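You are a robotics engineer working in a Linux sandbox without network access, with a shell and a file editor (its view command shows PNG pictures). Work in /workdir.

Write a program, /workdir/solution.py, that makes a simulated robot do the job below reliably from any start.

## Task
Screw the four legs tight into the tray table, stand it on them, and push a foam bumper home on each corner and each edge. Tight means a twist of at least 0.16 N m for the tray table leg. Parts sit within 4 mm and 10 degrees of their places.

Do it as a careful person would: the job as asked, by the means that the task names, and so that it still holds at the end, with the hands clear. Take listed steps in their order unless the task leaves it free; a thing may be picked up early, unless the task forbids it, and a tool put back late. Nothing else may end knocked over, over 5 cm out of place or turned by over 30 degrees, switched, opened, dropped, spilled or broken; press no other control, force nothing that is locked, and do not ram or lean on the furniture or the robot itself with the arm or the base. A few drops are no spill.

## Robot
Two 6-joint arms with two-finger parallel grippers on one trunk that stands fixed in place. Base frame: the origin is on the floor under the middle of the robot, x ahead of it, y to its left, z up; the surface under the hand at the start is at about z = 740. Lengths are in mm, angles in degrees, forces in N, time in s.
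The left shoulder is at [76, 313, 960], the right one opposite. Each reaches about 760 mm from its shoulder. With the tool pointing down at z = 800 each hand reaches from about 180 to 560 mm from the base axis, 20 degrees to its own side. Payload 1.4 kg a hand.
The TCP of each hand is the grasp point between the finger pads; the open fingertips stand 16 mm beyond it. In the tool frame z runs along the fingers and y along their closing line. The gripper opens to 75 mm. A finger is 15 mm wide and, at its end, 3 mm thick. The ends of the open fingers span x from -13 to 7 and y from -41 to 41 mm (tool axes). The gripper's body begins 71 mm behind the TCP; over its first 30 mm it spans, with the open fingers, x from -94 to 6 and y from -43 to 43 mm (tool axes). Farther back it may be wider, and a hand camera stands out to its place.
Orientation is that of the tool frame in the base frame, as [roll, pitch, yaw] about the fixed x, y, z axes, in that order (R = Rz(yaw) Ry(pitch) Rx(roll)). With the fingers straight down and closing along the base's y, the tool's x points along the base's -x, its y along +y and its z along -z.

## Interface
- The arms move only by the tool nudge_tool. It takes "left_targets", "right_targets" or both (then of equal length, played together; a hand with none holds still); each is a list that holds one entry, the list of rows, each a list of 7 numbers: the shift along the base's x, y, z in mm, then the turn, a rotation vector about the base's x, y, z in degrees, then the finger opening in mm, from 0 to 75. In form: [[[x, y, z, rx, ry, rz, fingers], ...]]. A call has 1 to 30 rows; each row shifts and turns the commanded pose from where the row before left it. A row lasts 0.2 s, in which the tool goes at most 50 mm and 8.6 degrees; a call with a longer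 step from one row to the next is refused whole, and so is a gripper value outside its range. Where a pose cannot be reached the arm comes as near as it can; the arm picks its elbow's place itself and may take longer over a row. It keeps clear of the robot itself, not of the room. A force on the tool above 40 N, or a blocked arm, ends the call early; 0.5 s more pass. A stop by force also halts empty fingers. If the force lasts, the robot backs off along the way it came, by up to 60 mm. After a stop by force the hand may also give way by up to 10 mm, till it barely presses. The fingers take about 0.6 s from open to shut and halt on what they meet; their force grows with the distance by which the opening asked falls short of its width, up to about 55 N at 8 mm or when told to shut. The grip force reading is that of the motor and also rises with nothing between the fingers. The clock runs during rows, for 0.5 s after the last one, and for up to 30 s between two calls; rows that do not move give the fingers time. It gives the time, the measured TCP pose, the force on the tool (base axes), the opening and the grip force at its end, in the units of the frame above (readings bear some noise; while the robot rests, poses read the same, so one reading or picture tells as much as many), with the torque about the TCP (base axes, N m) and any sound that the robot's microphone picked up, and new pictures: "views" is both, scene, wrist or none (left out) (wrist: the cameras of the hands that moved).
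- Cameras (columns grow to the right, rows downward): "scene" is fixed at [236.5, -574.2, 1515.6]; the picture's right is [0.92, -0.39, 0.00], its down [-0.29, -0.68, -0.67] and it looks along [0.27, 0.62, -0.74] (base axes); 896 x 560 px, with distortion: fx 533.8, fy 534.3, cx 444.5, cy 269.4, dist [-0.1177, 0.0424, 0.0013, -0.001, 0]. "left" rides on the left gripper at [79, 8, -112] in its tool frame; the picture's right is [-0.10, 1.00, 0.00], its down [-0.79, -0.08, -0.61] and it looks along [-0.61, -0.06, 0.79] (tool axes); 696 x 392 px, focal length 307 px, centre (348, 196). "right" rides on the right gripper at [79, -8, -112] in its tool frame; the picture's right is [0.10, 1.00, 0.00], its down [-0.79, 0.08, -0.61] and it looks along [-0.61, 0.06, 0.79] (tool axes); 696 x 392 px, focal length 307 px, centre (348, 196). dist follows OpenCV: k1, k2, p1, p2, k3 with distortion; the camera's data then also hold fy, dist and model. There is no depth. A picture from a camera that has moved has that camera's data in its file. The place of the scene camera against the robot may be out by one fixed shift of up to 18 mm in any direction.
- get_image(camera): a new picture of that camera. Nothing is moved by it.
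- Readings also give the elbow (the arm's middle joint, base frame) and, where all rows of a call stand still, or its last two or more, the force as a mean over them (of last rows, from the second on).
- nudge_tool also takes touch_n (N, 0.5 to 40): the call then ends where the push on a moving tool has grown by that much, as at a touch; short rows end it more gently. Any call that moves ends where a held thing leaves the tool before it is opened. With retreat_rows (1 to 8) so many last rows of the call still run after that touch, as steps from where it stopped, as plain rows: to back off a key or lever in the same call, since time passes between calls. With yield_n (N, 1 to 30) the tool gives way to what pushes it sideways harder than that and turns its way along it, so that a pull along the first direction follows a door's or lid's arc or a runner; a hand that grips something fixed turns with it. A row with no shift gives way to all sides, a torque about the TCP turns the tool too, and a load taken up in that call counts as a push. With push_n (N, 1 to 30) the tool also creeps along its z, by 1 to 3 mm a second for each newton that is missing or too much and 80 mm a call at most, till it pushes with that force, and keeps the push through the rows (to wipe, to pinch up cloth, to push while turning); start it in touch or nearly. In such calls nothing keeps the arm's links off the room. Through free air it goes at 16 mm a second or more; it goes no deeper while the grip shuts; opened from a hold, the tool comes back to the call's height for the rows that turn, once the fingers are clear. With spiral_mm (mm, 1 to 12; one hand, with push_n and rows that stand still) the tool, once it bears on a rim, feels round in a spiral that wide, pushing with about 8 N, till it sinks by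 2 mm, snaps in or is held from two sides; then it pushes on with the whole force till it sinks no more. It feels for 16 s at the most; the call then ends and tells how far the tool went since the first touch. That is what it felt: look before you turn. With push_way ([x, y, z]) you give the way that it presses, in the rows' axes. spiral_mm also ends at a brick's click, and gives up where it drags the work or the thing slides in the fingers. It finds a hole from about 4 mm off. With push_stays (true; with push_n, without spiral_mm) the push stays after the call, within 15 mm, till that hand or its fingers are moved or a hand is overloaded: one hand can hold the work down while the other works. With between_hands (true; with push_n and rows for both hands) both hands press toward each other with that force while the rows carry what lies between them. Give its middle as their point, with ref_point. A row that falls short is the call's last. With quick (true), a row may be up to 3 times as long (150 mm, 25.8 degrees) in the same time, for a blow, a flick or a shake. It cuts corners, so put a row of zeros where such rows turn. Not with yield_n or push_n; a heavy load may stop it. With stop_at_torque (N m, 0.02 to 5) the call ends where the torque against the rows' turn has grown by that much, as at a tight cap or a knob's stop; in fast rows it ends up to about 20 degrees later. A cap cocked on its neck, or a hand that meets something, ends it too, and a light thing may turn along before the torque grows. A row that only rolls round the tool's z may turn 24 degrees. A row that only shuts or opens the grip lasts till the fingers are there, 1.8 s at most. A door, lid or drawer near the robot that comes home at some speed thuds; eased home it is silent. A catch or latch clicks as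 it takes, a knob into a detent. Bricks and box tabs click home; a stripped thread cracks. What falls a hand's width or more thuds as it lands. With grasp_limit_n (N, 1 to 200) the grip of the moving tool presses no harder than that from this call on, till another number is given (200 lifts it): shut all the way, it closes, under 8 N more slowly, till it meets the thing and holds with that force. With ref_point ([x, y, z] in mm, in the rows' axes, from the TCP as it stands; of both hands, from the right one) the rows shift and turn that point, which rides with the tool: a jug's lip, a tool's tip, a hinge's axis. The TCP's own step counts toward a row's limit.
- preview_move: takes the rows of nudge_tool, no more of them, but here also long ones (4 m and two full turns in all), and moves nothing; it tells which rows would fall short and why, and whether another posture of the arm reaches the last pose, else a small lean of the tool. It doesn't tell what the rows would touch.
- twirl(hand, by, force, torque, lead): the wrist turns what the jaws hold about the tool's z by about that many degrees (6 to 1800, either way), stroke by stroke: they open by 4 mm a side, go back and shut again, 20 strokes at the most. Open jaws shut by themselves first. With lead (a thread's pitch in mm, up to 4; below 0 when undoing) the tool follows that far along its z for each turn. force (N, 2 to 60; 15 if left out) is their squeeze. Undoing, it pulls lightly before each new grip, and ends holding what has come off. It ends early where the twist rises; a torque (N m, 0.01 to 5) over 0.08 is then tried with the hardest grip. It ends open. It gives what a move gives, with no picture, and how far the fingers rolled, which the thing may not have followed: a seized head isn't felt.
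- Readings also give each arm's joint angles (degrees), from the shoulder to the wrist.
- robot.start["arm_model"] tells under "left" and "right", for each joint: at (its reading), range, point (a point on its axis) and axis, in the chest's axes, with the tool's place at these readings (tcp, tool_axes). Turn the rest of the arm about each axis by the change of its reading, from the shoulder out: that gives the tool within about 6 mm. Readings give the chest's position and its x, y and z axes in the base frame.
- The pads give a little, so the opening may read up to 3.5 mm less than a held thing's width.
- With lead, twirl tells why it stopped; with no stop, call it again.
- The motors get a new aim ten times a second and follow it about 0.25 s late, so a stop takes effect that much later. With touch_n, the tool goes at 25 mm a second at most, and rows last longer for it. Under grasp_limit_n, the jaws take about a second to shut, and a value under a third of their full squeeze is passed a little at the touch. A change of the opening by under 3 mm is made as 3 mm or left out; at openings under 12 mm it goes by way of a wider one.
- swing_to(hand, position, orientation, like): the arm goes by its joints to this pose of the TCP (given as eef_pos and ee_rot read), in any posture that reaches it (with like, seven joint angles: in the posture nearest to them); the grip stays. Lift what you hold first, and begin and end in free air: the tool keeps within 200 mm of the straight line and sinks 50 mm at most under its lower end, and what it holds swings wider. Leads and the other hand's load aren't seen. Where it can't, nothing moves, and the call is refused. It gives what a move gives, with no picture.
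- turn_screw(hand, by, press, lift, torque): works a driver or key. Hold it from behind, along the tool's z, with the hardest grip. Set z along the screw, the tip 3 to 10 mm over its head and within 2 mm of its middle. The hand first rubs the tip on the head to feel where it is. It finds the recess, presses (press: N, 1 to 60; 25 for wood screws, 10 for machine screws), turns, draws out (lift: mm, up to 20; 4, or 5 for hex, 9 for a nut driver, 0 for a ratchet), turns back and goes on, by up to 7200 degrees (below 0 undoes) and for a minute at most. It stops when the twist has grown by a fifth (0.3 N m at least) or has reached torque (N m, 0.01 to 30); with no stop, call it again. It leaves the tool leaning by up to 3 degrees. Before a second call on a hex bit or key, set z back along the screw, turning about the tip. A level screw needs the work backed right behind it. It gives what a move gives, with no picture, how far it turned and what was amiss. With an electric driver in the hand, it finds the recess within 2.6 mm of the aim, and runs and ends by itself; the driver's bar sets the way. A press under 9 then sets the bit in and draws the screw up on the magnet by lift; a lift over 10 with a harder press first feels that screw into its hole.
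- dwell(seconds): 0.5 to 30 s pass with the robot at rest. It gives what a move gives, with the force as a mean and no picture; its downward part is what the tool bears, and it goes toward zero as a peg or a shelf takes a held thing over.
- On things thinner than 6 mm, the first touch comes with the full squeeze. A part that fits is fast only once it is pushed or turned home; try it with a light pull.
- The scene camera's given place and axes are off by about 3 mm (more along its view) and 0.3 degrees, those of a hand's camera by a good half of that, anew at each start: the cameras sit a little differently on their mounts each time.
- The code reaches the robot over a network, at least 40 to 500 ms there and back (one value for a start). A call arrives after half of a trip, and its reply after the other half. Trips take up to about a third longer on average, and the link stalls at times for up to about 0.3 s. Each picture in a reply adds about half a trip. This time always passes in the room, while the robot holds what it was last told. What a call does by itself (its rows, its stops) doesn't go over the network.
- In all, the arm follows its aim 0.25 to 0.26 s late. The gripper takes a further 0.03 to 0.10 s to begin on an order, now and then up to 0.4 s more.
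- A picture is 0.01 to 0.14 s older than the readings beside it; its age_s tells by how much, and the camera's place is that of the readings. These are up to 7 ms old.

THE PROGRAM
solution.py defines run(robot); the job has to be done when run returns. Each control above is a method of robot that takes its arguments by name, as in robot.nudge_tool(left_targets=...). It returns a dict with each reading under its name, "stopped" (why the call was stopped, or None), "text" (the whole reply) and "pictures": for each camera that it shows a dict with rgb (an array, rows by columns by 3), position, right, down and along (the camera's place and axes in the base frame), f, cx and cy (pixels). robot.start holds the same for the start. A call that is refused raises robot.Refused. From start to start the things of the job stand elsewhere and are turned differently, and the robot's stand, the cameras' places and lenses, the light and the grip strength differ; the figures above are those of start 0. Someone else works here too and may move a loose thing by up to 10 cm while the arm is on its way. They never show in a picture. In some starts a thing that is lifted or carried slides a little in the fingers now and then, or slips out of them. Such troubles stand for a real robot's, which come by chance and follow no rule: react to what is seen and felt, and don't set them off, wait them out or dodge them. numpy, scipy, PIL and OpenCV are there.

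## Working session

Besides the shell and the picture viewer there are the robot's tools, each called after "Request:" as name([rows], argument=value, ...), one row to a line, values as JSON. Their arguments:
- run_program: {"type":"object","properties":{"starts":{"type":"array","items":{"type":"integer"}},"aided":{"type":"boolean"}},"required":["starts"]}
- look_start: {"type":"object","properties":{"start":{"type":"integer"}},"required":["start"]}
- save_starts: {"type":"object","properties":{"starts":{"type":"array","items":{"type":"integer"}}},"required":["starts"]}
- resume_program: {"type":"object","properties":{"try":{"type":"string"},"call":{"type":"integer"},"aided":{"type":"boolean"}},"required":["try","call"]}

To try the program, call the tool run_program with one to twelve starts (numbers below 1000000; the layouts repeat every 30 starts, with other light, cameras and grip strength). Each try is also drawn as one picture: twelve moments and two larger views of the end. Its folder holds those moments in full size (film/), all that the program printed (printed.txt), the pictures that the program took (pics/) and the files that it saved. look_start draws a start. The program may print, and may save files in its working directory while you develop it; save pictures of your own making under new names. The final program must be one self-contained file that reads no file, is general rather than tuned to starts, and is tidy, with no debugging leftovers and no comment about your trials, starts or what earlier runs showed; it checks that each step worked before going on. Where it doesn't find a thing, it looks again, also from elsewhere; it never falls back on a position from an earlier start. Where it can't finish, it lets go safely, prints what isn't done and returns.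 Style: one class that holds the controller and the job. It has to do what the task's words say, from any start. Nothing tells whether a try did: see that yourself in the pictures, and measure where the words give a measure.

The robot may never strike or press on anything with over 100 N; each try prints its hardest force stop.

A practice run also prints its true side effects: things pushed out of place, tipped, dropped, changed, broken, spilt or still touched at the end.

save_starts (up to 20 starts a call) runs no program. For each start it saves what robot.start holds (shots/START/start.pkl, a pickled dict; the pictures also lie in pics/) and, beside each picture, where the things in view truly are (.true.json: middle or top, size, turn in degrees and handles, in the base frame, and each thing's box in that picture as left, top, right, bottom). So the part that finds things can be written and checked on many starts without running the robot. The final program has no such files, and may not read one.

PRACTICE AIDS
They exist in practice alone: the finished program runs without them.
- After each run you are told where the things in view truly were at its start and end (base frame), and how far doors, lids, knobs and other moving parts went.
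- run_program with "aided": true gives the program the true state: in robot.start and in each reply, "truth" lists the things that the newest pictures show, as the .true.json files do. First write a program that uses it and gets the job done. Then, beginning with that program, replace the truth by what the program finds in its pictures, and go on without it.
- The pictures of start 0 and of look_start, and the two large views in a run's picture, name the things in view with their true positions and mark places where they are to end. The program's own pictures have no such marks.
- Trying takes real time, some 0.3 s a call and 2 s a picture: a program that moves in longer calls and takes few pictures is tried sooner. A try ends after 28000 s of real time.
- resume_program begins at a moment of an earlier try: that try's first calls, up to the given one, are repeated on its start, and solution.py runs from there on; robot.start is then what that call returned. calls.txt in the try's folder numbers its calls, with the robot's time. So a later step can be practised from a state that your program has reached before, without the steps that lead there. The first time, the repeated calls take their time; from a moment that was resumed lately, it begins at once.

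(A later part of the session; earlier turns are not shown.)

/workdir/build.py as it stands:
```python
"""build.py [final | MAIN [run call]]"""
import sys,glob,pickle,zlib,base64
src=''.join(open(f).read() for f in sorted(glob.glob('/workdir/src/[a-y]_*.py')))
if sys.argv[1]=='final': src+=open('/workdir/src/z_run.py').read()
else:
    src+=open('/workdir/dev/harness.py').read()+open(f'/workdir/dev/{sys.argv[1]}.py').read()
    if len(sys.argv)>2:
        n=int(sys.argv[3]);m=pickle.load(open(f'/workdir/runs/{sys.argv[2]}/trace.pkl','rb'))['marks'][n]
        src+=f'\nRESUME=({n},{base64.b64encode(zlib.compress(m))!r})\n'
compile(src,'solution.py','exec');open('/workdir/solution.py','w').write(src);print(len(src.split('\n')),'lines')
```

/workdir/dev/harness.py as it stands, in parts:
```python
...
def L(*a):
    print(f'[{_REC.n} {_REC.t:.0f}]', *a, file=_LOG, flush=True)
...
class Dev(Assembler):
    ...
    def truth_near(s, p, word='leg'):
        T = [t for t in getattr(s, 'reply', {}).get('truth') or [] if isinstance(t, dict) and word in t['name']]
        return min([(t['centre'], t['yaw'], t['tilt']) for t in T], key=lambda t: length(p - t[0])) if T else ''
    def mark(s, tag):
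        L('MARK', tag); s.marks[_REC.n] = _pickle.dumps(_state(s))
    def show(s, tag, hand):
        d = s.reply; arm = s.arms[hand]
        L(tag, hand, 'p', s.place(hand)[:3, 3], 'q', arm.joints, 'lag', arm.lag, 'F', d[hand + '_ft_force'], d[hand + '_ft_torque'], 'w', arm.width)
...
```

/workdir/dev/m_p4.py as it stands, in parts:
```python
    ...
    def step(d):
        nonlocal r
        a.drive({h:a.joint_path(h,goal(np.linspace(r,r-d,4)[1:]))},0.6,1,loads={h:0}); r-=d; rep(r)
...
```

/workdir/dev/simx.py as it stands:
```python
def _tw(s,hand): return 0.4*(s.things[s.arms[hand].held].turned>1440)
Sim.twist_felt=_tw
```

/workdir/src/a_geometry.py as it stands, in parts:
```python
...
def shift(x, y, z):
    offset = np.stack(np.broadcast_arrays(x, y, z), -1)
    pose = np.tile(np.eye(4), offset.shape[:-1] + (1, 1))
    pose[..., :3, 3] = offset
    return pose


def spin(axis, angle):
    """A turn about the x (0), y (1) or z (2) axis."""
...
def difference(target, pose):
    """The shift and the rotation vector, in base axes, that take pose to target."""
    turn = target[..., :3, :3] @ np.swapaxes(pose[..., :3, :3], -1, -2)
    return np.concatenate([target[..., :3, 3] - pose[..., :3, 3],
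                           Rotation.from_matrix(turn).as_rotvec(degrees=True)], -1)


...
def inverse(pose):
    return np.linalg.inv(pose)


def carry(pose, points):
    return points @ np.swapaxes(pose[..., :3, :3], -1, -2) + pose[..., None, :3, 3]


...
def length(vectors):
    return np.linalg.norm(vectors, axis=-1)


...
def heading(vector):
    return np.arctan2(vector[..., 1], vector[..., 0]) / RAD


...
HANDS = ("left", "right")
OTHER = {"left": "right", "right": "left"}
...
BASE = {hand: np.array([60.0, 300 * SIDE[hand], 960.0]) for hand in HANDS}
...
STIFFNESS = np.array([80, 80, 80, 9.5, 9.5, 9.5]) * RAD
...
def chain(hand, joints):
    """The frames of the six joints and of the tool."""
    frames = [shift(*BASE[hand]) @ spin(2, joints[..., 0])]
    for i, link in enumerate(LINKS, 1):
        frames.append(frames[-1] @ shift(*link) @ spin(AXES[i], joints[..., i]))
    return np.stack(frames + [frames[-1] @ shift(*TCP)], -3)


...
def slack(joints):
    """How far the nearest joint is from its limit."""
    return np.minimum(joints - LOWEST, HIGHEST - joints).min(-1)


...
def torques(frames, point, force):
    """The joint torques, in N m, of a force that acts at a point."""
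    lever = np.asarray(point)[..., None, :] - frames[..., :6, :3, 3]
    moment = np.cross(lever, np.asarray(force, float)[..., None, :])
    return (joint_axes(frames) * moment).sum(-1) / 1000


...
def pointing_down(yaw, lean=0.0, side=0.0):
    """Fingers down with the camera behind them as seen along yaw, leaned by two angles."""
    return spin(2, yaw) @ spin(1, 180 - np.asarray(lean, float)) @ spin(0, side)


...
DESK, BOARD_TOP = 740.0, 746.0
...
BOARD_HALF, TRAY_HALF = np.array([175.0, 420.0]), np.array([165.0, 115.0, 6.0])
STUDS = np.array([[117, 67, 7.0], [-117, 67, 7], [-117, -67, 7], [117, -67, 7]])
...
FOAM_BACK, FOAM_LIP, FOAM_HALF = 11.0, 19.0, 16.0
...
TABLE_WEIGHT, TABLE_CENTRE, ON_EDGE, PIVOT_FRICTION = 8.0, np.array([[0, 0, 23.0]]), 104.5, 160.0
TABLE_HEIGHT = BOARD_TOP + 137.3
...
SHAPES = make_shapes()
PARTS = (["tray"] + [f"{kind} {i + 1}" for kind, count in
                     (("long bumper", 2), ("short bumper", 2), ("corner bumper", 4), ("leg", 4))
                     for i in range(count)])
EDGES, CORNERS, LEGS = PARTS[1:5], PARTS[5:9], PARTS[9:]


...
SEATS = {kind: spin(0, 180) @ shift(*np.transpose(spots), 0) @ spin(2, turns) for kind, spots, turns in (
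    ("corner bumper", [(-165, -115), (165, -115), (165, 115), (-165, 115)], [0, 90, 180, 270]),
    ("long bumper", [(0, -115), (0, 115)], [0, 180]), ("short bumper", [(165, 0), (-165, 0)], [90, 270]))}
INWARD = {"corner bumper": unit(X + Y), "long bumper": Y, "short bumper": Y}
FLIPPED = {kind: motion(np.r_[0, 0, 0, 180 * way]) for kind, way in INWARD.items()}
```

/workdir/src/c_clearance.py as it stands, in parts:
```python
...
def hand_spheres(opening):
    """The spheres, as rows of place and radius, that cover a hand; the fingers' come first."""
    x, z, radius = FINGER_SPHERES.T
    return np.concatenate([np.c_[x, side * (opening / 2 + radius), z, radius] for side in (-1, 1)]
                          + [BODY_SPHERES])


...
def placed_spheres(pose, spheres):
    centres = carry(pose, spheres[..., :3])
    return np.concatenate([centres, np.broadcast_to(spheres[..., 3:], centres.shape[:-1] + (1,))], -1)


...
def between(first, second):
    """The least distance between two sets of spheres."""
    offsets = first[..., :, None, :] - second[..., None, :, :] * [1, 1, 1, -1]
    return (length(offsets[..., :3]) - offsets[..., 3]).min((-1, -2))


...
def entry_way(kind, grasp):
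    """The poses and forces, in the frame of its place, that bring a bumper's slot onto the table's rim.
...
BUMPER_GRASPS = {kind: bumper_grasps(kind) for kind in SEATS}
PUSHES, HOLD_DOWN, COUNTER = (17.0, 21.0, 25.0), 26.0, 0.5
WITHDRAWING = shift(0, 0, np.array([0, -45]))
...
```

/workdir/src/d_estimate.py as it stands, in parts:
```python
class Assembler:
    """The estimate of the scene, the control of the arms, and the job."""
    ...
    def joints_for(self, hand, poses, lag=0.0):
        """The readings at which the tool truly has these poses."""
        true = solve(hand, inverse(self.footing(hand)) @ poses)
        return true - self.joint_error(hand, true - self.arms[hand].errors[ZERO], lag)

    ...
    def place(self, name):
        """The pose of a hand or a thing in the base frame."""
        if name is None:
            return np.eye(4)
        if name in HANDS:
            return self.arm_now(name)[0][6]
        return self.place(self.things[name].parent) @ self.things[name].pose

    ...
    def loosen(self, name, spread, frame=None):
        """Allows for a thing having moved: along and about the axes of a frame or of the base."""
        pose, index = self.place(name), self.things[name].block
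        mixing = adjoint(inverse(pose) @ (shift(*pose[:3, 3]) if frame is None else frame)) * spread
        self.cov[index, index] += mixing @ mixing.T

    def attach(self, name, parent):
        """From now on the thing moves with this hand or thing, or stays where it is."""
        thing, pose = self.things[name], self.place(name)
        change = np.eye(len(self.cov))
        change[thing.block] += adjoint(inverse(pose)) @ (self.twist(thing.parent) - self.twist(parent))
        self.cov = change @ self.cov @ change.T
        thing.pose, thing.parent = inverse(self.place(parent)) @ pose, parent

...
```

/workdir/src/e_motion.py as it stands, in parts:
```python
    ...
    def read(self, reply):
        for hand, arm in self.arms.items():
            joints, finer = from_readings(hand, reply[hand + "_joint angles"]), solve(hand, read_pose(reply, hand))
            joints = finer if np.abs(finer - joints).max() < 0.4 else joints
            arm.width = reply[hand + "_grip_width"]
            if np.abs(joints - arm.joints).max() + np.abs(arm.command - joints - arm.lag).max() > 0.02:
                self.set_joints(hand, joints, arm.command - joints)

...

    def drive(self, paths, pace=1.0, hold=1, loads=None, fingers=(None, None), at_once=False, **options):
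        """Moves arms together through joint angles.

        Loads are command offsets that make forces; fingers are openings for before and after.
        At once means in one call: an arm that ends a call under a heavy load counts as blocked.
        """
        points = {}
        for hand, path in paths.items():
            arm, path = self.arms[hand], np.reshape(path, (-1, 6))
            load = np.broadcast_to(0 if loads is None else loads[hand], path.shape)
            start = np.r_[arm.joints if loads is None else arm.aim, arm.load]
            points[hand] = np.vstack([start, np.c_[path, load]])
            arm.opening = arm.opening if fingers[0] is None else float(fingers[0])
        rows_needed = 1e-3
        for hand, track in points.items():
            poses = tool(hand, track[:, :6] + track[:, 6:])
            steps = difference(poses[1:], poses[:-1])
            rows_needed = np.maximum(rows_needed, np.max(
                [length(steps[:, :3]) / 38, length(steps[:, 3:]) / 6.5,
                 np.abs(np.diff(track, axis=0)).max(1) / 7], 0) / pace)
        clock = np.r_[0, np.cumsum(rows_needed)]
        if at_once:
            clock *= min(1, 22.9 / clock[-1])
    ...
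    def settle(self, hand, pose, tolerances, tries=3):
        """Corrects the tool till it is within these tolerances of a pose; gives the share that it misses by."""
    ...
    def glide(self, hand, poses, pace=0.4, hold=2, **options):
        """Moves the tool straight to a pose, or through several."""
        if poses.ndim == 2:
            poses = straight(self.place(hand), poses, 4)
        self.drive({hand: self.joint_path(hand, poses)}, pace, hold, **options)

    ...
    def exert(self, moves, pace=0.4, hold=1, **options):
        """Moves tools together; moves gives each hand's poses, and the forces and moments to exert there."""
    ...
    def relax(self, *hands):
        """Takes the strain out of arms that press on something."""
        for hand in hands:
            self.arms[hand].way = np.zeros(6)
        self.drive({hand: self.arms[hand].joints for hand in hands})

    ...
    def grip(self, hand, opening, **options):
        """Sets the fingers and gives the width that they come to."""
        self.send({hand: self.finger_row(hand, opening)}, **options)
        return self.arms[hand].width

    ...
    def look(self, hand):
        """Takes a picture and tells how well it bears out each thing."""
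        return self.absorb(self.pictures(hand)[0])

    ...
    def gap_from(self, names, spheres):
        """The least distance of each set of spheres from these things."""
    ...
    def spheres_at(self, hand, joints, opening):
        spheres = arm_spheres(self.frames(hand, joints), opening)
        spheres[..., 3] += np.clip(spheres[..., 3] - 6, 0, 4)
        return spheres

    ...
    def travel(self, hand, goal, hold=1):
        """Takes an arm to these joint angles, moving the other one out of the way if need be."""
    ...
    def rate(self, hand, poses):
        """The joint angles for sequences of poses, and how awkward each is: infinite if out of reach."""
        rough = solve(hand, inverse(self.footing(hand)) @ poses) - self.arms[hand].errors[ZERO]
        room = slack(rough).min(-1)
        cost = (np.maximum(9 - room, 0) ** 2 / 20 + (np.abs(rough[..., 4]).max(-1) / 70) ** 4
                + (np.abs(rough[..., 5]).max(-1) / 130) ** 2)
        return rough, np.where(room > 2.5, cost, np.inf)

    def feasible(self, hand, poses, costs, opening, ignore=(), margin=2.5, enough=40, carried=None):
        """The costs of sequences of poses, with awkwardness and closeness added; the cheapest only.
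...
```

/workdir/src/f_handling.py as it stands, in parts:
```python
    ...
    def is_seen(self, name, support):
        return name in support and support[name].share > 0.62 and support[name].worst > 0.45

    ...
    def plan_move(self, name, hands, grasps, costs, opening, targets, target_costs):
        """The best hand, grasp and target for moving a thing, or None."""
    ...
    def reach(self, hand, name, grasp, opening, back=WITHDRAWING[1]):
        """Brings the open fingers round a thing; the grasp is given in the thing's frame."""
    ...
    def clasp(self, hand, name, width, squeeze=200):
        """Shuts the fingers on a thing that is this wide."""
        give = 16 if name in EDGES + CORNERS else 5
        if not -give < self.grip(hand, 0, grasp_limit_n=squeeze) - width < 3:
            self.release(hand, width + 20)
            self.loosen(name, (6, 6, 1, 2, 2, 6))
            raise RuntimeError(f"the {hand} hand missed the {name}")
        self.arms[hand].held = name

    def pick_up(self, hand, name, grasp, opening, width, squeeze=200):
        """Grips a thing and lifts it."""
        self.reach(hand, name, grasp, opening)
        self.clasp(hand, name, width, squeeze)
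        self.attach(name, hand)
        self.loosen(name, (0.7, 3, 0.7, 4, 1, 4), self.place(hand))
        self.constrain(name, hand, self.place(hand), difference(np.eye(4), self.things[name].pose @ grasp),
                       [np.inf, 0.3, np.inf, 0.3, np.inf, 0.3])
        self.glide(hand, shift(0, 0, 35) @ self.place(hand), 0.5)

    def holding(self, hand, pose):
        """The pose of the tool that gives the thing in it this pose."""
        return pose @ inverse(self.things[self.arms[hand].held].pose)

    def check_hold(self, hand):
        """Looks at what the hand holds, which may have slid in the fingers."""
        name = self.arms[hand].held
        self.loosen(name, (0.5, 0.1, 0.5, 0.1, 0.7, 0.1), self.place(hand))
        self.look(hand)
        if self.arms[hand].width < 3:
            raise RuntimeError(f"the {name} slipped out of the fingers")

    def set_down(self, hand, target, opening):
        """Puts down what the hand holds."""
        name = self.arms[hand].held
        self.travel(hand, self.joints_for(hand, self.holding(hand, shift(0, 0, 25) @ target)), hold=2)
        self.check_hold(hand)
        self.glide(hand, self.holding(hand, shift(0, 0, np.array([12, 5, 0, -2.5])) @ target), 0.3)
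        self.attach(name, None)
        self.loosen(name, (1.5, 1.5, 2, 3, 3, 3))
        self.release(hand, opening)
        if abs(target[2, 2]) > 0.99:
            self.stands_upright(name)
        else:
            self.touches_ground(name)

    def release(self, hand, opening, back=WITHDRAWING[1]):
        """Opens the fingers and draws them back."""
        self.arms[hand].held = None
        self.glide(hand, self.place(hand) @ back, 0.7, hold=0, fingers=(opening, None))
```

```bash
cd /workdir; python3 - <<'E'
import re
def sub(f,a,b,n=1):
    s=open(f).read(); assert a in s,(f,a); open(f,'w').write(s.replace(a,b,n))
sub('src/e_motion.py','''fingers=(None, None), at_once=False, **options):
        """Moves arms together through joint angles.

        Loads are command offsets that make forces; fingers are openings for before and after.
        At once means in one call: an arm that ends a call under a heavy load counts as blocked.
''','''fingers=(None, None), at_once=False,
              least=1e-3, **options):
        """Moves arms together through joint angles.

        Loads are command offsets that make forces; fingers are openings for before and after;
        least is the least number of rows for each step.  At once means in one call: an arm that
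        ends a call under a heavy load counts as blocked.
''')
sub('src/e_motion.py','rows_needed = 1e-3\n','rows_needed = least\n')
sub('src/f_handling.py','''        self.reach(hand, name, grasp, opening)
        self.clasp(hand, name, width, squeeze)
''','''        self.reach(hand, name, grasp, opening)
        if name in BUMPERS:
            self.settle(hand, self.place(name) @ grasp, (4, 4, 1.1, 3, 3, 3))
        self.clasp(hand, name, width, squeeze)
''')
sub('src/f_handling.py','name in EDGES + CORNERS','name in BUMPERS')
sub('src/f_handling.py','''hold=2)
        self.check_hold(hand)
        self.glide(hand, self.holding(hand, shift(0, 0, np.array([12''','''hold=2)
        if name in LEGS:
            self.check_hold(hand)
        self.glide(hand, self.holding(hand, shift(0, 0, np.array([12''')
sub('src/a_geometry.py','EDGES, CORNERS, LEGS = PARTS[1:5], PARTS[5:9], PARTS[9:]','EDGES, CORNERS, LEGS = PARTS[1:5], PARTS[5:9], PARTS[9:]\nBUMPERS = CORNERS + EDGES')
sub('src/c_clearance.py','PUSHES, HOLD_DOWN, COUNTER = (17.0, 21.0, 25.0), 26.0, 0.5','PUSHES, STEADYING, HOLD_DOWN, COUNTER = (19.0, 23.0, 27.0), 15.0, 26.0, 0.5\nFOAM_WIDTH, FOAM_OPENING = FOAM_BACK + FOAM_LIP, 46.0')
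E
cat > src/i_bumpers.py <<'E'

    # ----------------------------------------------------------------------------------- bumpers

    def upright(self, name):
        """The half turn, if one is needed, that gives a bumper's frame an upward z axis."""
        return np.eye(4) if self.place(name)[2, 2] > 0 else FLIPPED[self.things[name].kind]

    def seat_frame(self, kind, index):
        return self.place("tray") @ SEATS[kind][index]

    def off_seat(self, name, index):
        """How a bumper lies from one of its places, in the axes of that place."""
        seat = self.seat_frame(self.things[name].kind, index)
        return difference(inverse(seat) @ self.place(name) @ self.upright(name), np.eye(4))

    def wrist_load(self, hand, poses, forces):
        """The readings at these poses, and the commands that exert these forces there."""
        joints = self.joints_for(hand, poses)
        frames = chain(hand, joints)
        return joints, joints + torques(frames, frames[..., 6, :3, 3], forces) / STIFFNESS

    def seat_costs(self, hand, kind, index, ignore):
        """For each grasp on a bumper, how awkward it is to bring it to this place and push it on."""
        seat, (grasps, costs) = self.seat_frame(kind, index), BUMPER_GRASPS[kind]
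        ways = np.stack([seat @ entry_way(kind, grasp)[0][[0, 1]] @ grasp for grasp in grasps])
        ways = np.concatenate([ways, (seat @ grasps)[:, None] @ WITHDRAWING], 1)
        joints, commands = self.wrist_load(hand, ways[:, 2], seat[:3, :3] @ INWARD[kind] * PUSHES[1])
        costs = costs + (length(commands - joints) / 40) ** 2 + np.maximum(-slack(commands), 0) / 2
        return self.feasible(hand, ways, np.where(slack(commands) > -8, costs, np.inf), 34, ignore, 0.5, 200)

    def pick_costs(self, hand, name, costs=0):
        """Adds to the cost of each grasp that of picking the bumper up with it."""
        grasps = self.place(name) @ self.upright(name) @ BUMPER_GRASPS[self.things[name].kind][0]
        return self.feasible(hand, grasps[:, None] @ WITHDRAWING, costs, FOAM_OPENING, [name], 1.5, 200)

    def plan_hold(self, hand, name, index, grasp):
        """Where the other hand best presses on the table against a push on this place, or None."""
        kind, other, table, count = self.things[name].kind, OTHER[hand], self.place("tray"), 4000
        seat = self.seat_frame(kind, index)
        push = seat[:3, :3] @ INWARD[kind] * PUSHES[1]
        spots = carry(table, self.random.uniform((-120, -75, -6), (120, 75, -6), (count, 3)))
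        yaw, lean, side, roll = self.random.uniform((-10, -25, -35, -110), (10, 50, 35, 110), (count, 4)).T
        poses = (shift(*spots.T) @ pointing_down(heading(spots - BASE[other]) + yaw, lean, side)
                 @ spin(2, roll) @ shift(-2, 0, -16))
        force, borne = -HOLD_DOWN * Z - COUNTER * push, TABLE_WEIGHT + HOLD_DOWN
        centre = (HOLD_DOWN * (spots - table[:3, 3]) + (1 - COUNTER) * push * (TABLE_HEIGHT - BOARD_TOP)) / borne
        room = (STUDS[0, :2] - np.abs(centre @ table[:3, :2])).min(1)
        centre += table[:3, 3]
        turning = (np.cross(seat[:3, 3] - centre, push) + np.cross(spots - centre, force))[:, 2]
        joints, commands = self.wrist_load(other, poses, force)
        costs = ((turning / borne / 25) ** 2 + 20 / np.maximum(room, 1)
                 + (length((commands - joints)[:, 3:]) / 14) ** 2)
        costs[(room < 5) | (slack(commands) < 0) | (poses[:, 2, 2] > -0.7)] = np.inf
        costs = self.feasible(other, poses[:, None] @ WITHDRAWING, costs, 0, ["tray", name], enough=300)
        best = np.argsort(costs)[:min(300, np.isfinite(costs).sum())]
        if not len(best):
            return None
        seated, pushing = self.wrist_load(hand, seat @ grasp, push)
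        own = np.vstack([seated, self.joints_for(hand, seat @ entry_way(kind, grasp)[0][:2] @ grasp)])
        gaps = between(self.spheres_at(other, joints[best], 0), self.spheres_at(hand, own, 34).reshape(-1, 4))
        overlaps = 10 - between(self.spheres_at(other, commands[best], 0), self.spheres_at(hand, pushing, 34))
        costs = np.where(gaps > 22, costs[best] + 30 / np.maximum(gaps, 1) + np.maximum(overlaps, 0) / 8, np.inf)
        return inverse(table) @ poses[best[np.argmin(costs)]] if np.isfinite(costs.min()) else None

    def plan_fitting(self, names, index):
        """The bumper, hand, grasp and hold on the table with which this place is best filled, or None."""
        kind, options = self.things[names[0]].kind, []
        for hand in HANDS:
            at_seat = self.seat_costs(hand, kind, index, names)
            for name in names if np.isfinite(at_seat.min()) else ():
                costs = self.pick_costs(hand, name, at_seat)
                options += [(costs[i], name, hand, i) for i in np.argsort(costs)[:3] if np.isfinite(costs[i])]
        for cost, name, hand, i in sorted(options)[:5]:
            grasp = BUMPER_GRASPS[kind][0][i]
            hold = self.plan_hold(hand, name, index, grasp)
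            if hold is not None:
                return SimpleNamespace(name=name, index=index, hand=hand, grasp=grasp, hold=hold, cost=cost)
        return None

    def places_on_top(self, name):
        """Poses in which a bumper could lie upright on the standing table."""
        table, kind = self.place("tray") @ spin(0, 180), SHAPES[self.things[name].kind]
        x, y, yaw = self.random.uniform((-130, -80, 0), (130, 80, 360), (3000, 3)).T
        poses = shift(x, y, TRAY_HALF[2] + FOAM_HALF) @ spin(2, yaw)
        spheres = placed_spheres(poses, kind.spheres)
        poses = table @ poses[(np.abs(spheres[..., :2]) < TRAY_HALF[:2] - FOAM_LIP - 22).all((1, 2))][:300]
        others = [other for other in BUMPERS if other != name and self.things[other].seat is None]
        return poses[self.gap_from(others, placed_spheres(poses, kind.spheres)) > 25]

    def plan_passing(self, name, index):
        """How to lay a bumper on the table top so that it can be taken to this place from there, or None."""
        kind, poses, upright = self.things[name].kind, self.places_on_top(name), self.upright(name)
        (grasps, costs), wishes = BUMPER_GRASPS[kind], np.full(len(poses), np.inf)
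        for hand in HANDS:
            at_seat = self.seat_costs(hand, kind, index, [name])
            best = np.argsort(at_seat)[:min(12, np.isfinite(at_seat).sum())]
            if len(best):
                picks = (poses[:, None] @ grasps[best]).reshape(-1, 1, 4, 4) @ WITHDRAWING
                totals = self.rate(hand, picks)[1].reshape(len(poses), -1) + at_seat[best]
                wishes = np.minimum(wishes, np.sort(totals)[:, :3].mean(1))
        fine = np.isfinite(wishes)
        return self.plan_move(name, HANDS, upright @ shift(0, 0, -12) @ grasps, costs, FOAM_OPENING,
                              poses[fine] @ upright, 2 * wishes[fine])

    def hold_table(self, hand, pose):
        """Presses the shut fingers on the table top."""
        self.arms[hand].opening = 0.0
        poses = self.place("tray") @ pose @ shift(0, 0, np.array([-40, -25, -12, -4, 0, 0]))
        self.travel(hand, self.joints_for(hand, poses[0]), hold=0)
        self.exert({hand: (poses[1:], np.outer([0, 0, 0, 0, -STEADYING], Z))}, 0.5, least=np.array([1, 1, 1, 1, 2]))
        self.arms[hand].held = "tray"
        self.loosen("tray", (1, 1, 0, 0, 0, 0.4))

    def watch_bumper(self, hand, index, slide=1.0):
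        """Looks at the bumper in the hand and at the table; tells how it lies from its place."""
        name = self.arms[hand].held
        self.loosen(name, (1, 0.3, 1, 1, 1.5, 1), self.place(hand))
        self.loosen("tray", slide * np.array([1, 1, 0, 0, 0, 0.4]))
        self.check_hold(hand)
        L("   off", self.off_seat(name, index), self.arms[hand].width, self.truth_near(self.place(name)[:3, 3], "bumper"), self.truth_near(self.place(name)[:3, 3], "top"), "tip", self.tip_height(hand))
        return self.off_seat(name, index)

    def tip_height(self, hand):
        """How far above the middle of the bumper in the hand the fingertips end."""
        name = self.arms[hand].held
        tips = placed_spheres(self.upright(name) @ inverse(self.things[name].pose), hand_spheres(FOAM_WIDTH))
        return (tips[:, 2] - tips[:, 3]).min()

    def fit_bumper(self, plan):
        """Picks a bumper up, brings its slot onto the rim and pushes it home."""
        name, index, hand = plan.name, plan.index, plan.hand
        kind, upright = self.things[name].kind, self.upright(name)
        poses, forces = entry_way(kind, plan.grasp)

        def way():
            return self.holding(hand, self.seat_frame(kind, index) @ poses @ upright)

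        self.pick_up(hand, name, upright @ plan.grasp, FOAM_OPENING, FOAM_WIDTH, 20)
        self.travel(hand, self.joints_for(hand, way()[0]))
        self.hold_table(OTHER[hand], plan.hold)
        for _ in range(3):
            self.glide(hand, way()[1], 0.35)
            self.show("before", hand)
            self.grip(hand, 0, grasp_limit_n=35)
            self.watch_bumper(hand, index)
            self.mark("entry")
            self.exert({hand: (way()[1:], forces[1:] @ self.seat_frame(kind, index)[:3, :3].T)}, 0.25, 2,
                       at_once=True, least=3.5)
            self.show("entered", hand)
            off = self.watch_bumper(hand, index)
            if abs(off[2]) < 2.5 and off[:2].min() > -21 and length(off[3:]) < 6:
                return self.push_home(hand, name, index, plan.hold)
        raise RuntimeError(f"the {name} didn't go onto the rim")

    def push_home(self, hand, name, index, hold):
        """Pushes the bumper in the hand on, harder if need be, while the other hand bears against it."""
        kind, other, shares = self.things[name].kind, OTHER[hand], np.array([0, 1, 1, 1, 0, 0])
        for strength in PUSHES:
            seat, now = self.seat_frame(kind, index), self.place(hand)
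            push = seat[:3, :3] @ INWARD[kind] * strength
            home = self.holding(hand, seat @ self.upright(name))
            moment = np.cross(carry(seat, FOAM_LIP * np.sign(INWARD[kind])[None])[0] - home[:3, 3], push) / 1000
            bearing = -np.outer([HOLD_DOWN] * 5 + [STEADYING], Z) - np.outer(shares, COUNTER * push)
            self.exert({hand: (np.array([now, now] + [home] * 4), np.outer(shares, push), np.outer(shares, moment)),
                        other: (np.array([self.place(other)] * 6), bearing)},
                       0.7, at_once=True, least=np.array([1, 7, 3, 4, 5, 1]))
            self.show("pushed", hand)
            self.show("holder", other)
            off = self.watch_bumper(hand, index, 3)
            if length(off[:3]) < 2.5:
                break
        self.attach(name, "tray")
        self.things[name].seat = index
        self.relax(hand)
        self.release(hand, 38)
        self.release(other, 0)
        self.loosen(name, (1, 1, 0.5, 0.5, 0.5, 0.5))
        self.loosen("tray", (1.5, 1.5, 0, 0, 0, 0.6))
        support = self.look(hand)
        L("   end", self.off_seat(name, index), support.get(name), self.truth_near(self.place(name)[:3, 3], "bumper"))
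        if not self.is_seen(name, support) or length(self.off_seat(name, index)[:3]) > 2.5:
            raise RuntimeError(f"the {name} isn't home")
        self.done.add(name)

    def next_bumper_step(self):
        """Fits the next bumper, corners first and far places first, or lays it where it can be taken from."""
        for kind in SEATS:
            names = [name for name in BUMPERS if self.things[name].kind == kind]
            loose = [name for name in names if self.things[name].seat is None]
            free = set(range(len(names))) - {self.things[name].seat for name in names}
            places = sorted(free, key=lambda index: -self.seat_frame(kind, index)[0, 3])
            for index in places:
                plan = self.plan_fitting(loose, index)
                if plan:
                    return self.fit_bumper(plan)
            for index in places:
                for name in loose:
                    plan = self.plan_passing(name, index)
                    if plan:
                        self.pick_up(plan.hand, name, plan.grasp, FOAM_OPENING, FOAM_WIDTH, 12)
                        return self.set_down(plan.hand, plan.target, FOAM_OPENING)
        raise RuntimeError("no bumper can be brought to its place")
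E
cat > dev/m_b4.py <<'E'
def main(a):
    for i in range(14):
        if a.done>=set(BUMPERS): break
        a.mark('step');a.next_bumper_step()
    L('tray',a.place('tray')[:3,3],heading(a.place('tray')[:3,0]),a.done)
E
cat >> dev/harness.py <<'E'
def _pf(s, names, index):
    r = Assembler.plan_fitting(s, names, index)
    L('  fitting', index, s.seat_frame(s.things[names[0]].kind, index)[:2, 3], *([r.name, r.hand, round(r.cost, 1), 'at', r.grasp[:3, 3], r.grasp[:3, 2], 'q', s.joints_for(r.hand, s.seat_frame(s.things[r.name].kind, index) @ r.grasp), 'hold', (s.place('tray') @ r.hold)[:3, 3], s.joints_for(OTHER[r.hand], s.place('tray') @ r.hold)] if r else [None])); return r
Dev.plan_fitting = _pf
E
time python3 dev/sim.py m_b4 025_start22:247 -v 2>&1 | cut -c1-230 | grep -v "^before\|^entered\|^pushed\|^holder\|grip\|settle\|MARK entry"
```

```text
MARK step
  fitting 0 [ 506.7 -170.9] None
  fitting 1 [502.5 159.1] corner bumper 2 left 3.0 at [ 4.  28.9 30.3] [ 0.   0.7 -0.7] q [ -3.8  36.8  88.1  44.7  46.2 -95.5] hold [405.   62.8 904.9] [ 46.9  24.8  97.1  20.2  -9.8 -51.6]
MARK fit_bumper 
MARK pick_up left corner bumper 2 20
   off [-29.1 -24.    6.9   0.    8.   -0.1] 29.0   tip 8.25155439647369
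   off [-14.9 -15.   -0.   -0.1   0.   -0. ] 29.0   tip 8.25155439647369
MARK push_home left corner bumper 2 1
   off [ 1.3  2.6  0.2  0.1 -0.1 -0.3] 29.0   tip 8.25155439647369
   off [ 0.6  0.5 -0.1  0.  -0.1 -0.1] 29.0   tip 8.25155439647369
   end [ 0.6  0.5 -0.1  0.  -0.1 -0.1] namespace(pixels=300, share=1, worst=1) 
MARK step
  fitting 0 [ 506.7 -170.9] None
  fitting 3 [ 276.7 -173.8] corner bumper 3 right 4.3 at [29.9  4.  24.4] [ 0.6  0.  -0.8] q [ 35.4 -18.5 139.6  25.6  21.7  32.3] hold [385.2 -57.8 905.1] [-37.7  50.7  54.   62.1  31.2 -29. ]
MARK fit_bumper 
MARK pick_up right corner bumper 3 20
   off [-25.  -29.5   6.7  -8.    0.   -0. ] 29.0   tip 7.653582466367903
   off [-14.9 -15.1   0.1   0.    0.   -0.1] 29.0   tip 7.653582466367903
MARK push_home right corner bumper 3 3
   off [ 1.   1.1  0.9  0.2 -0.1  0. ] 29.0   tip 7.653582466367903
   end [ 1.   1.1  0.9  0.2 -0.1  0. ] namespace(pixels=300, share=1, worst=1) 
MARK step
  fitting 0 [ 506.7 -170.9] None
  fitting 2 [272.6 156.2] corner bumper 4 left 3.3 at [38.6  4.  23.6] [-0.3  0.  -1. ] q [-54.2  20.3  99.5  66.5  -7.8  35.1] hold [419.3 -37.4 904.7] [ 23.1  47.8  60.6  69.9 -31.   18.1]
MARK fit_bumper 
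MARK pick_up left corner bumper 4 20
   off [-25.2 -30.2   6.7  -8.1   0.   -0.1] 29.0   tip 8.062776161059208
   off [-15.  -15.6  -0.1  -0.    0.   -0.1] 29.0   tip 8.062776161059208
MARK push_home left corner bumper 4 2
   off [ 0.1 -0.1  0.2  0.1  0.1 -0.2] 29.0   tip 8.062776161059208
   end [ 0.1 -0.1  0.2  0.1  0.1 -0.2] namespace(pixels=300, share=1, worst=1) 
MARK step
  fitting 0 [ 506.7 -170.9] None
  plan corner bumper 1 left 6.3 slant 0 at [ 4.  36.  11.6] to [416.3  69.9 907.2] [0. 0. 1.]
MARK pick_up left corner bumper 1 12
MARK set_down left
MARK step
  fitting 0 [ 506.7 -170.9] corner bumper 1 right 2.7 at [ 4.  38.6 24.7] [ 0.  -0.3 -1. ] q [17.6 30.4 80.5 53.6  5.8 19.5] hold [378.8 -42.8 905.5] [-44.4  21.2 100.2  16.8   8.8 -23.3]
MARK fit_bumper 
MARK pick_up right corner bumper 1 20
   off [-29.6 -24.9   6.5   0.1   8.   -0. ] 29.0   tip 7.722842930877087
   off [-15.  -14.9  -0.4   0.1  -0.   -0. ] 29.0   tip 7.722842930877087
MARK push_home right corner bumper 1 0
   off [-0.1  0.9 -1.   0.2 -0.1 -0.1] 29.0   tip 7.722842930877087
   end [-0.1  0.9 -1.   0.2 -0.1 -0.1] namespace(pixels=300, share=1, worst=1) 
MARK step
  fitting 0 [504.6  -5.9] None
  fitting 1 [274.6  -8.8] None
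  plan long bumper 1 right 13.1 slant 165 at [  2.6   4.  -12.7] to [384.5   2.8 907.4] [-0. -0. -1.]
MARK pick_up right long bumper 1 12
MARK set_down right
MARK step
  fitting 0 [504.6  -5.9] long bumper 1 left 6.3 at [45.   4.  22.7] [-0.5  0.  -0.9] q [ -19.2   38.4   78.8   45.4   29.3 -112.1] hold [413.2  -6.9 904.7] [ 45.6  19.7 103.4  27.7  31.7  79.5]
MARK fit_bumper 
MARK pick_up left long bumper 1 20
   off [ -4.5 -35.6   6.9  -8.    0.   -0.1] 29.0   tip 8.269558118085799
   off [ -0.7 -14.4   0.2  -0.    0.   -0.1] 29.0   tip 8.269558118085799
MARK push_home left long bumper 1 0
   off [-0.7  1.2  0.2  0.   0.1 -0.3] 29.0   tip 8.269558118085799
   end [-0.7  1.2  0.2  0.   0.1 -0.3] namespace(pixels=300, share=1, worst=1) 
MARK step
  fitting 1 [274.6  -8.8] None
  plan long bumper 2 None
  fitting 1 [ 391.7 -172.3] short bumper 1 right 2.6 at [-0.   4.  23.6] [ 0.  0. -1.] q [18.9 27.9 85.4 65.8  1.4 21.3] hold [399.5  27.4 906.5] [-31.5  29.6  85.   46.6  14.7 -47.1]
MARK fit_bumper 
MARK pick_up right short bumper 1 20
   off [ -3.6 -36.6   6.5  -8.    0.1  -0. ] 29.0   tip 7.809878581934816
   off [ -0.1 -15.   -0.2  -0.    0.1  -0. ] 29.0   tip 7.809878581934816
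MARK push_home right short bumper 1 1
   off [ 0.4  0.4 -0.1  0.1 -0.  -0.1] 29.0   tip 7.809878581934816
   end [ 0.4  0.4 -0.1  0.1 -0.  -0.1] namespace(pixels=300, share=1, worst=1) 
MARK step
  fitting 1 [274.6  -8.8] None
  plan long bumper 2 None
  fitting 0 [387.6 157.6] None
  plan short bumper 2 right 5.8 slant 0 at [-0.   4.  11.6] to [ 370.5 -104.1  907.7] [0. 0. 1.]
MARK pick_up right short bumper 2 12
MARK set_down right
MARK step
  fitting 1 [274.7  -8.8] None
  plan long bumper 2 None
  fitting 0 [387.6 157.7] short bumper 2 left 2.5 at [ 7.9  4.  31.7] [-0.8  0.  -0.6] q [-38.3 -11.2 140.1  -0.7 -29.3 -26. ] hold [383.7   4.1 904.7] [ 31.5  25.7  95.9  31.5 -27.7  16.3]
MARK fit_bumper 
MARK pick_up left short bumper 2 20
   off [ -2.8 -36.2   6.3  -8.   -0.   -0.1] 29.0   tip 7.864437308495418
   off [  0.2 -14.7   0.2   0.    0.1  -0.1] 29.0   tip 7.864437308495418
MARK push_home left short bumper 2 0
   off [ 0.6  0.9 -0.2  0.2 -0.1 -0.1] 29.0   tip 7.864437308495418
   end [ 0.6  0.9 -0.2  0.2 -0.1 -0.1] namespace(pixels=300, share=1, worst=1) 
MARK step
  fitting 1 [274.7  -8.8] None
  plan long bumper 2 None
Traceback (most recent call last):
  File "/workdir/dev/sim.py", line 42, in <module>
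    try: main(a)
         ~~~~^^^
  File "<string>", line 4, in main
  File "<string>", line 2252, in next_bumper_step
RuntimeError: no bumper can be brought to its place

== 025_start22:247 calls 170 pics 39 t 412 cpu 16
real	0m16.180s
user	0m17.114s
sys	0m0.887s
```

```bash
cd /workdir; cat > dev/m_dbg.py <<'E'
def main(a):
    for k in range(2):
      for h in HANDS:
        c=a.seat_costs(h,'long bumper',1,[]);print(h,np.isfinite(c).sum(),c.min())
        for n in EDGES[:2]:
            p=a.pick_costs(h,n);print(' ',n,a.place(n)[:3,3],a.place(n)[:3,1],np.isfinite(p).sum(),np.isfinite(p+c).sum())
        if np.isfinite(c.min()): print([a.plan_hold(h,'long bumper 1',1,BUMPER_GRASPS['long bumper'][0][i]) is not None for i in np.argsort(c)[:5]])
      for i,n in enumerate(CORNERS): a.seat(n,i,SEATS['corner bumper'][i])
    print(len(a.places_on_top('long bumper 2')))
E
python3 dev/sim.py m_dbg 025_start22:247
```

```text
left 42 2.505647197493234
  long bumper 1 [ 361.  -269.1  762.2] [-0.  1. -0.] 0 0
  long bumper 2 [ 360.6 -207.   762.1] [-0.  1.  0.] 0 0
[True, True, True, True, True]
right 41 2.5168143336309003
  long bumper 1 [ 361.  -269.1  762.2] [-0.  1. -0.] 41 0
  long bumper 2 [ 360.6 -207.   762.1] [-0.  1.  0.] 0 0
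[True, True, True, True, True]
left 34 2.505647197493234
  long bumper 1 [ 361.  -269.1  762.2] [-0.  1. -0.] 0 0
  long bumper 2 [ 360.6 -207.   762.1] [-0.  1.  0.] 0 0
[True, True, True, True, True]
right 33 2.5168143336309003
  long bumper 1 [ 361.  -269.1  762.2] [-0.  1. -0.] 41 0
  long bumper 2 [ 360.6 -207.   762.1] [-0.  1.  0.] 0 0
[True, True, True, True, True]
185
== 025_start22:247 calls 0 pics 0 t 0 cpu 6
```

```bash
cd /workdir; python3 build.py m_b4 025_start22 247
```

```text
2369 lines
```

Request:
resume_program(try="025_start22", call=247, aided=true)

```text
start 22: the program ran to its end; ended at 823 s after 5 calls; force stops 0; side effects: none; picture: runs/034_start22/film.png
truly, at the start (base frame, mm): tray table top middle [360.0, 10.0, 760.0], turned -90.0 degrees; tray table leg middle [498.0, 287.0, 761.0], turned 95.0 degrees; tray table leg middle [468.0, 377.0, 761.0], turned -96.0 degrees; tray table leg middle [446.0, 215.0, 811.0], turned 16.0 degrees; tray table leg middle [507.0, 191.0, 762.0], turned -177.0 degrees; corner bumper middle [321.0, 244.0, 762.0], turned 45.0 degrees; corner bumper middle [321.0, 344.0, 762.0], turned 45.0 degrees; corner bumper middle [231.0, 244.0, 762.0], turned 45.0 degrees; corner bumper middle [231.0, 344.0, 762.0], turned 45.0 degrees; long edge bumper middle [360.0, -211.0, 762.0], turned 0.0 degrees; short edge bumper middle [280.0, -336.0, 762.0], turned 0.0 degrees; long edge bumper middle [360.0, -273.0, 762.0], turned 0.0 degrees; short edge bumper middle [440.0, -336.0, 762.0], turned 0.0 degrees; work board middle [360.0, 10.0, 743.0], turned -90.0 degrees; tray table leaflet middle [710.0, 101.0, 873.0], turned -87.0 degrees
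truly, at the end (base frame, mm): tray table top middle [391.0, -13.0, 876.0], turned -90.0 degrees; tray table leg middle [458.0, 104.0, 811.0], turned -72.0 degrees; tray table leg middle [459.0, -130.0, 811.0], turned -69.0 degrees; tray table leg middle [324.0, 103.0, 811.0], turned 106.0 degrees; tray table leg middle [325.0, -131.0, 811.0], turned -52.0 degrees; corner bumper middle [321.0, 244.0, 762.0], turned 45.0 degrees; corner bumper middle [321.0, 344.0, 762.0], turned 44.0 degrees; corner bumper middle [231.0, 244.0, 762.0], turned 45.0 degrees; corner bumper middle [231.0, 344.0, 762.0], turned 45.0 degrees; long edge bumper middle [360.0, -211.0, 762.0], turned 0.0 degrees; short edge bumper middle [280.0, -336.0, 762.0], turned 0.0 degrees; long edge bumper middle [360.0, -273.0, 762.0], turned 0.0 degrees; work board middle [360.0, 10.0, 743.0], turned -90.0 degrees; tray table leaflet middle [710.0, 101.0, 873.0], turned -87.0 degrees

                ~~~~~~~~~~~~~~~~~~~~~~~~^^^^^^^^^^^^
  File "solution.py", line 2188, in fit_bumper
    self.pick_up(hand, name, upright @ plan.grasp, FOAM_OPENING, FOAM_WIDTH, 20)
    ~~~~~~~~~~~~^^^^^^^^^^^^^^^^^^^^^^^^^^^^^^^^^^^^^^^^^^^^^^^^^^^^^^^^^^^^^^^^
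  File "solution.py", line 2336, in method
    try: return getattr(Assembler, name)(s, *a, **k)
                ~~~~~~~~~~~~~~~~~~~~~~~~^^^^^^^^^^^^
  File "solution.py", line 1596, in pick_up
    self.clasp(hand, name, width, squeeze)
    ~~~~~~~~~~^^^^^^^^^^^^^^^^^^^^^^^^^^^^
  File "solution.py", line 1588, in clasp
    raise RuntimeError(f"the {hand} hand missed the {name}")
RuntimeError: the left hand missed the corner bumper 2

calls 252 time 823.1 cpu 1 wall 12
```

```bash
cd /workdir; cut -c1-250 runs/034_start22/log.txt | head -150
```

```text
[247 0] MARK step
[247 0]   fitting 0 [ 506.7 -170.9] None
[247 0]   fitting 1 [502.5 159.1] corner bumper 2 left 3.0 at [ 4.  28.9 30.3] [ 0.   0.7 -0.7] q [ -3.8  36.8  88.1  44.7  46.2 -95.5] hold [405.   62.8 904.9] [ 46.9  24.8  97.1  20.2  -9.8 -51.6]
[247 0] MARK fit_bumper 
[247 0] MARK pick_up left corner bumper 2 20
[249 814]   look left innov 2.4 0.46 le2:96/0.62/0.59
[250 817]   settle left 0.86 calls 0
[251 821]   grip left 0 -> 0.0 28.9
[252 823] FAILED pick_up the left hand missed the corner bumper 2
[252 823] FAILED fit_bumper the left hand missed the corner bumper 2
[252 823] Traceback (most recent call last):
  File "solution.py", line 2352, in run
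    try: main(a)
         ~~~~^^^
  File "solution.py", line 2365, in main
    a.mark('step');a.next_bumper_step()
                   ~~~~~~~~~~~~~~~~~~^^
  File "solution.py", line 2245, in next_bumper_step
    return self.fit_bumper(plan)
           ~~~~~~~~~~~~~~~^^^^^^
  File "solution.py", line 2336, in method
    try: return getattr(Assembler, name)(s, *a, **k)
                ~~~~~~~~~~~~~~~~~~~~~~~~^^^^^^^^^^^^
  File "solution.py", line 2188, in fit_bumper
    self.pick_up(hand, name, upright @ plan.grasp, FOAM_OPENING, FOAM_WIDTH, 20)
    ~~~~~~~~~~~~^^^^^^^^^^^^^^^^^^^^^^^^^^^^^^^^^^^^^^^^^^^^^^^^^^^^^^^^^^^^^^^^
  File "solution.py", line 2336, in method
    try: return getattr(Assembler, name)(s, *a, **k)
                ~~~~~~~~~~~~~~~~~~~~~~~~^^^^^^^^^^^^
  File "solution.py", line 1596, in pick_up
    self.clasp(hand, name, width, squeeze)
    ~~~~~~~~~~^^^^^^^^^^^^^^^^^^^^^^^^^^^^
  File "solution.py", line 1588, in clasp
    raise RuntimeError(f"the {hand} hand missed the {name}")
RuntimeError: the left hand missed the corner bumper 2

[252 823] MARK end
```

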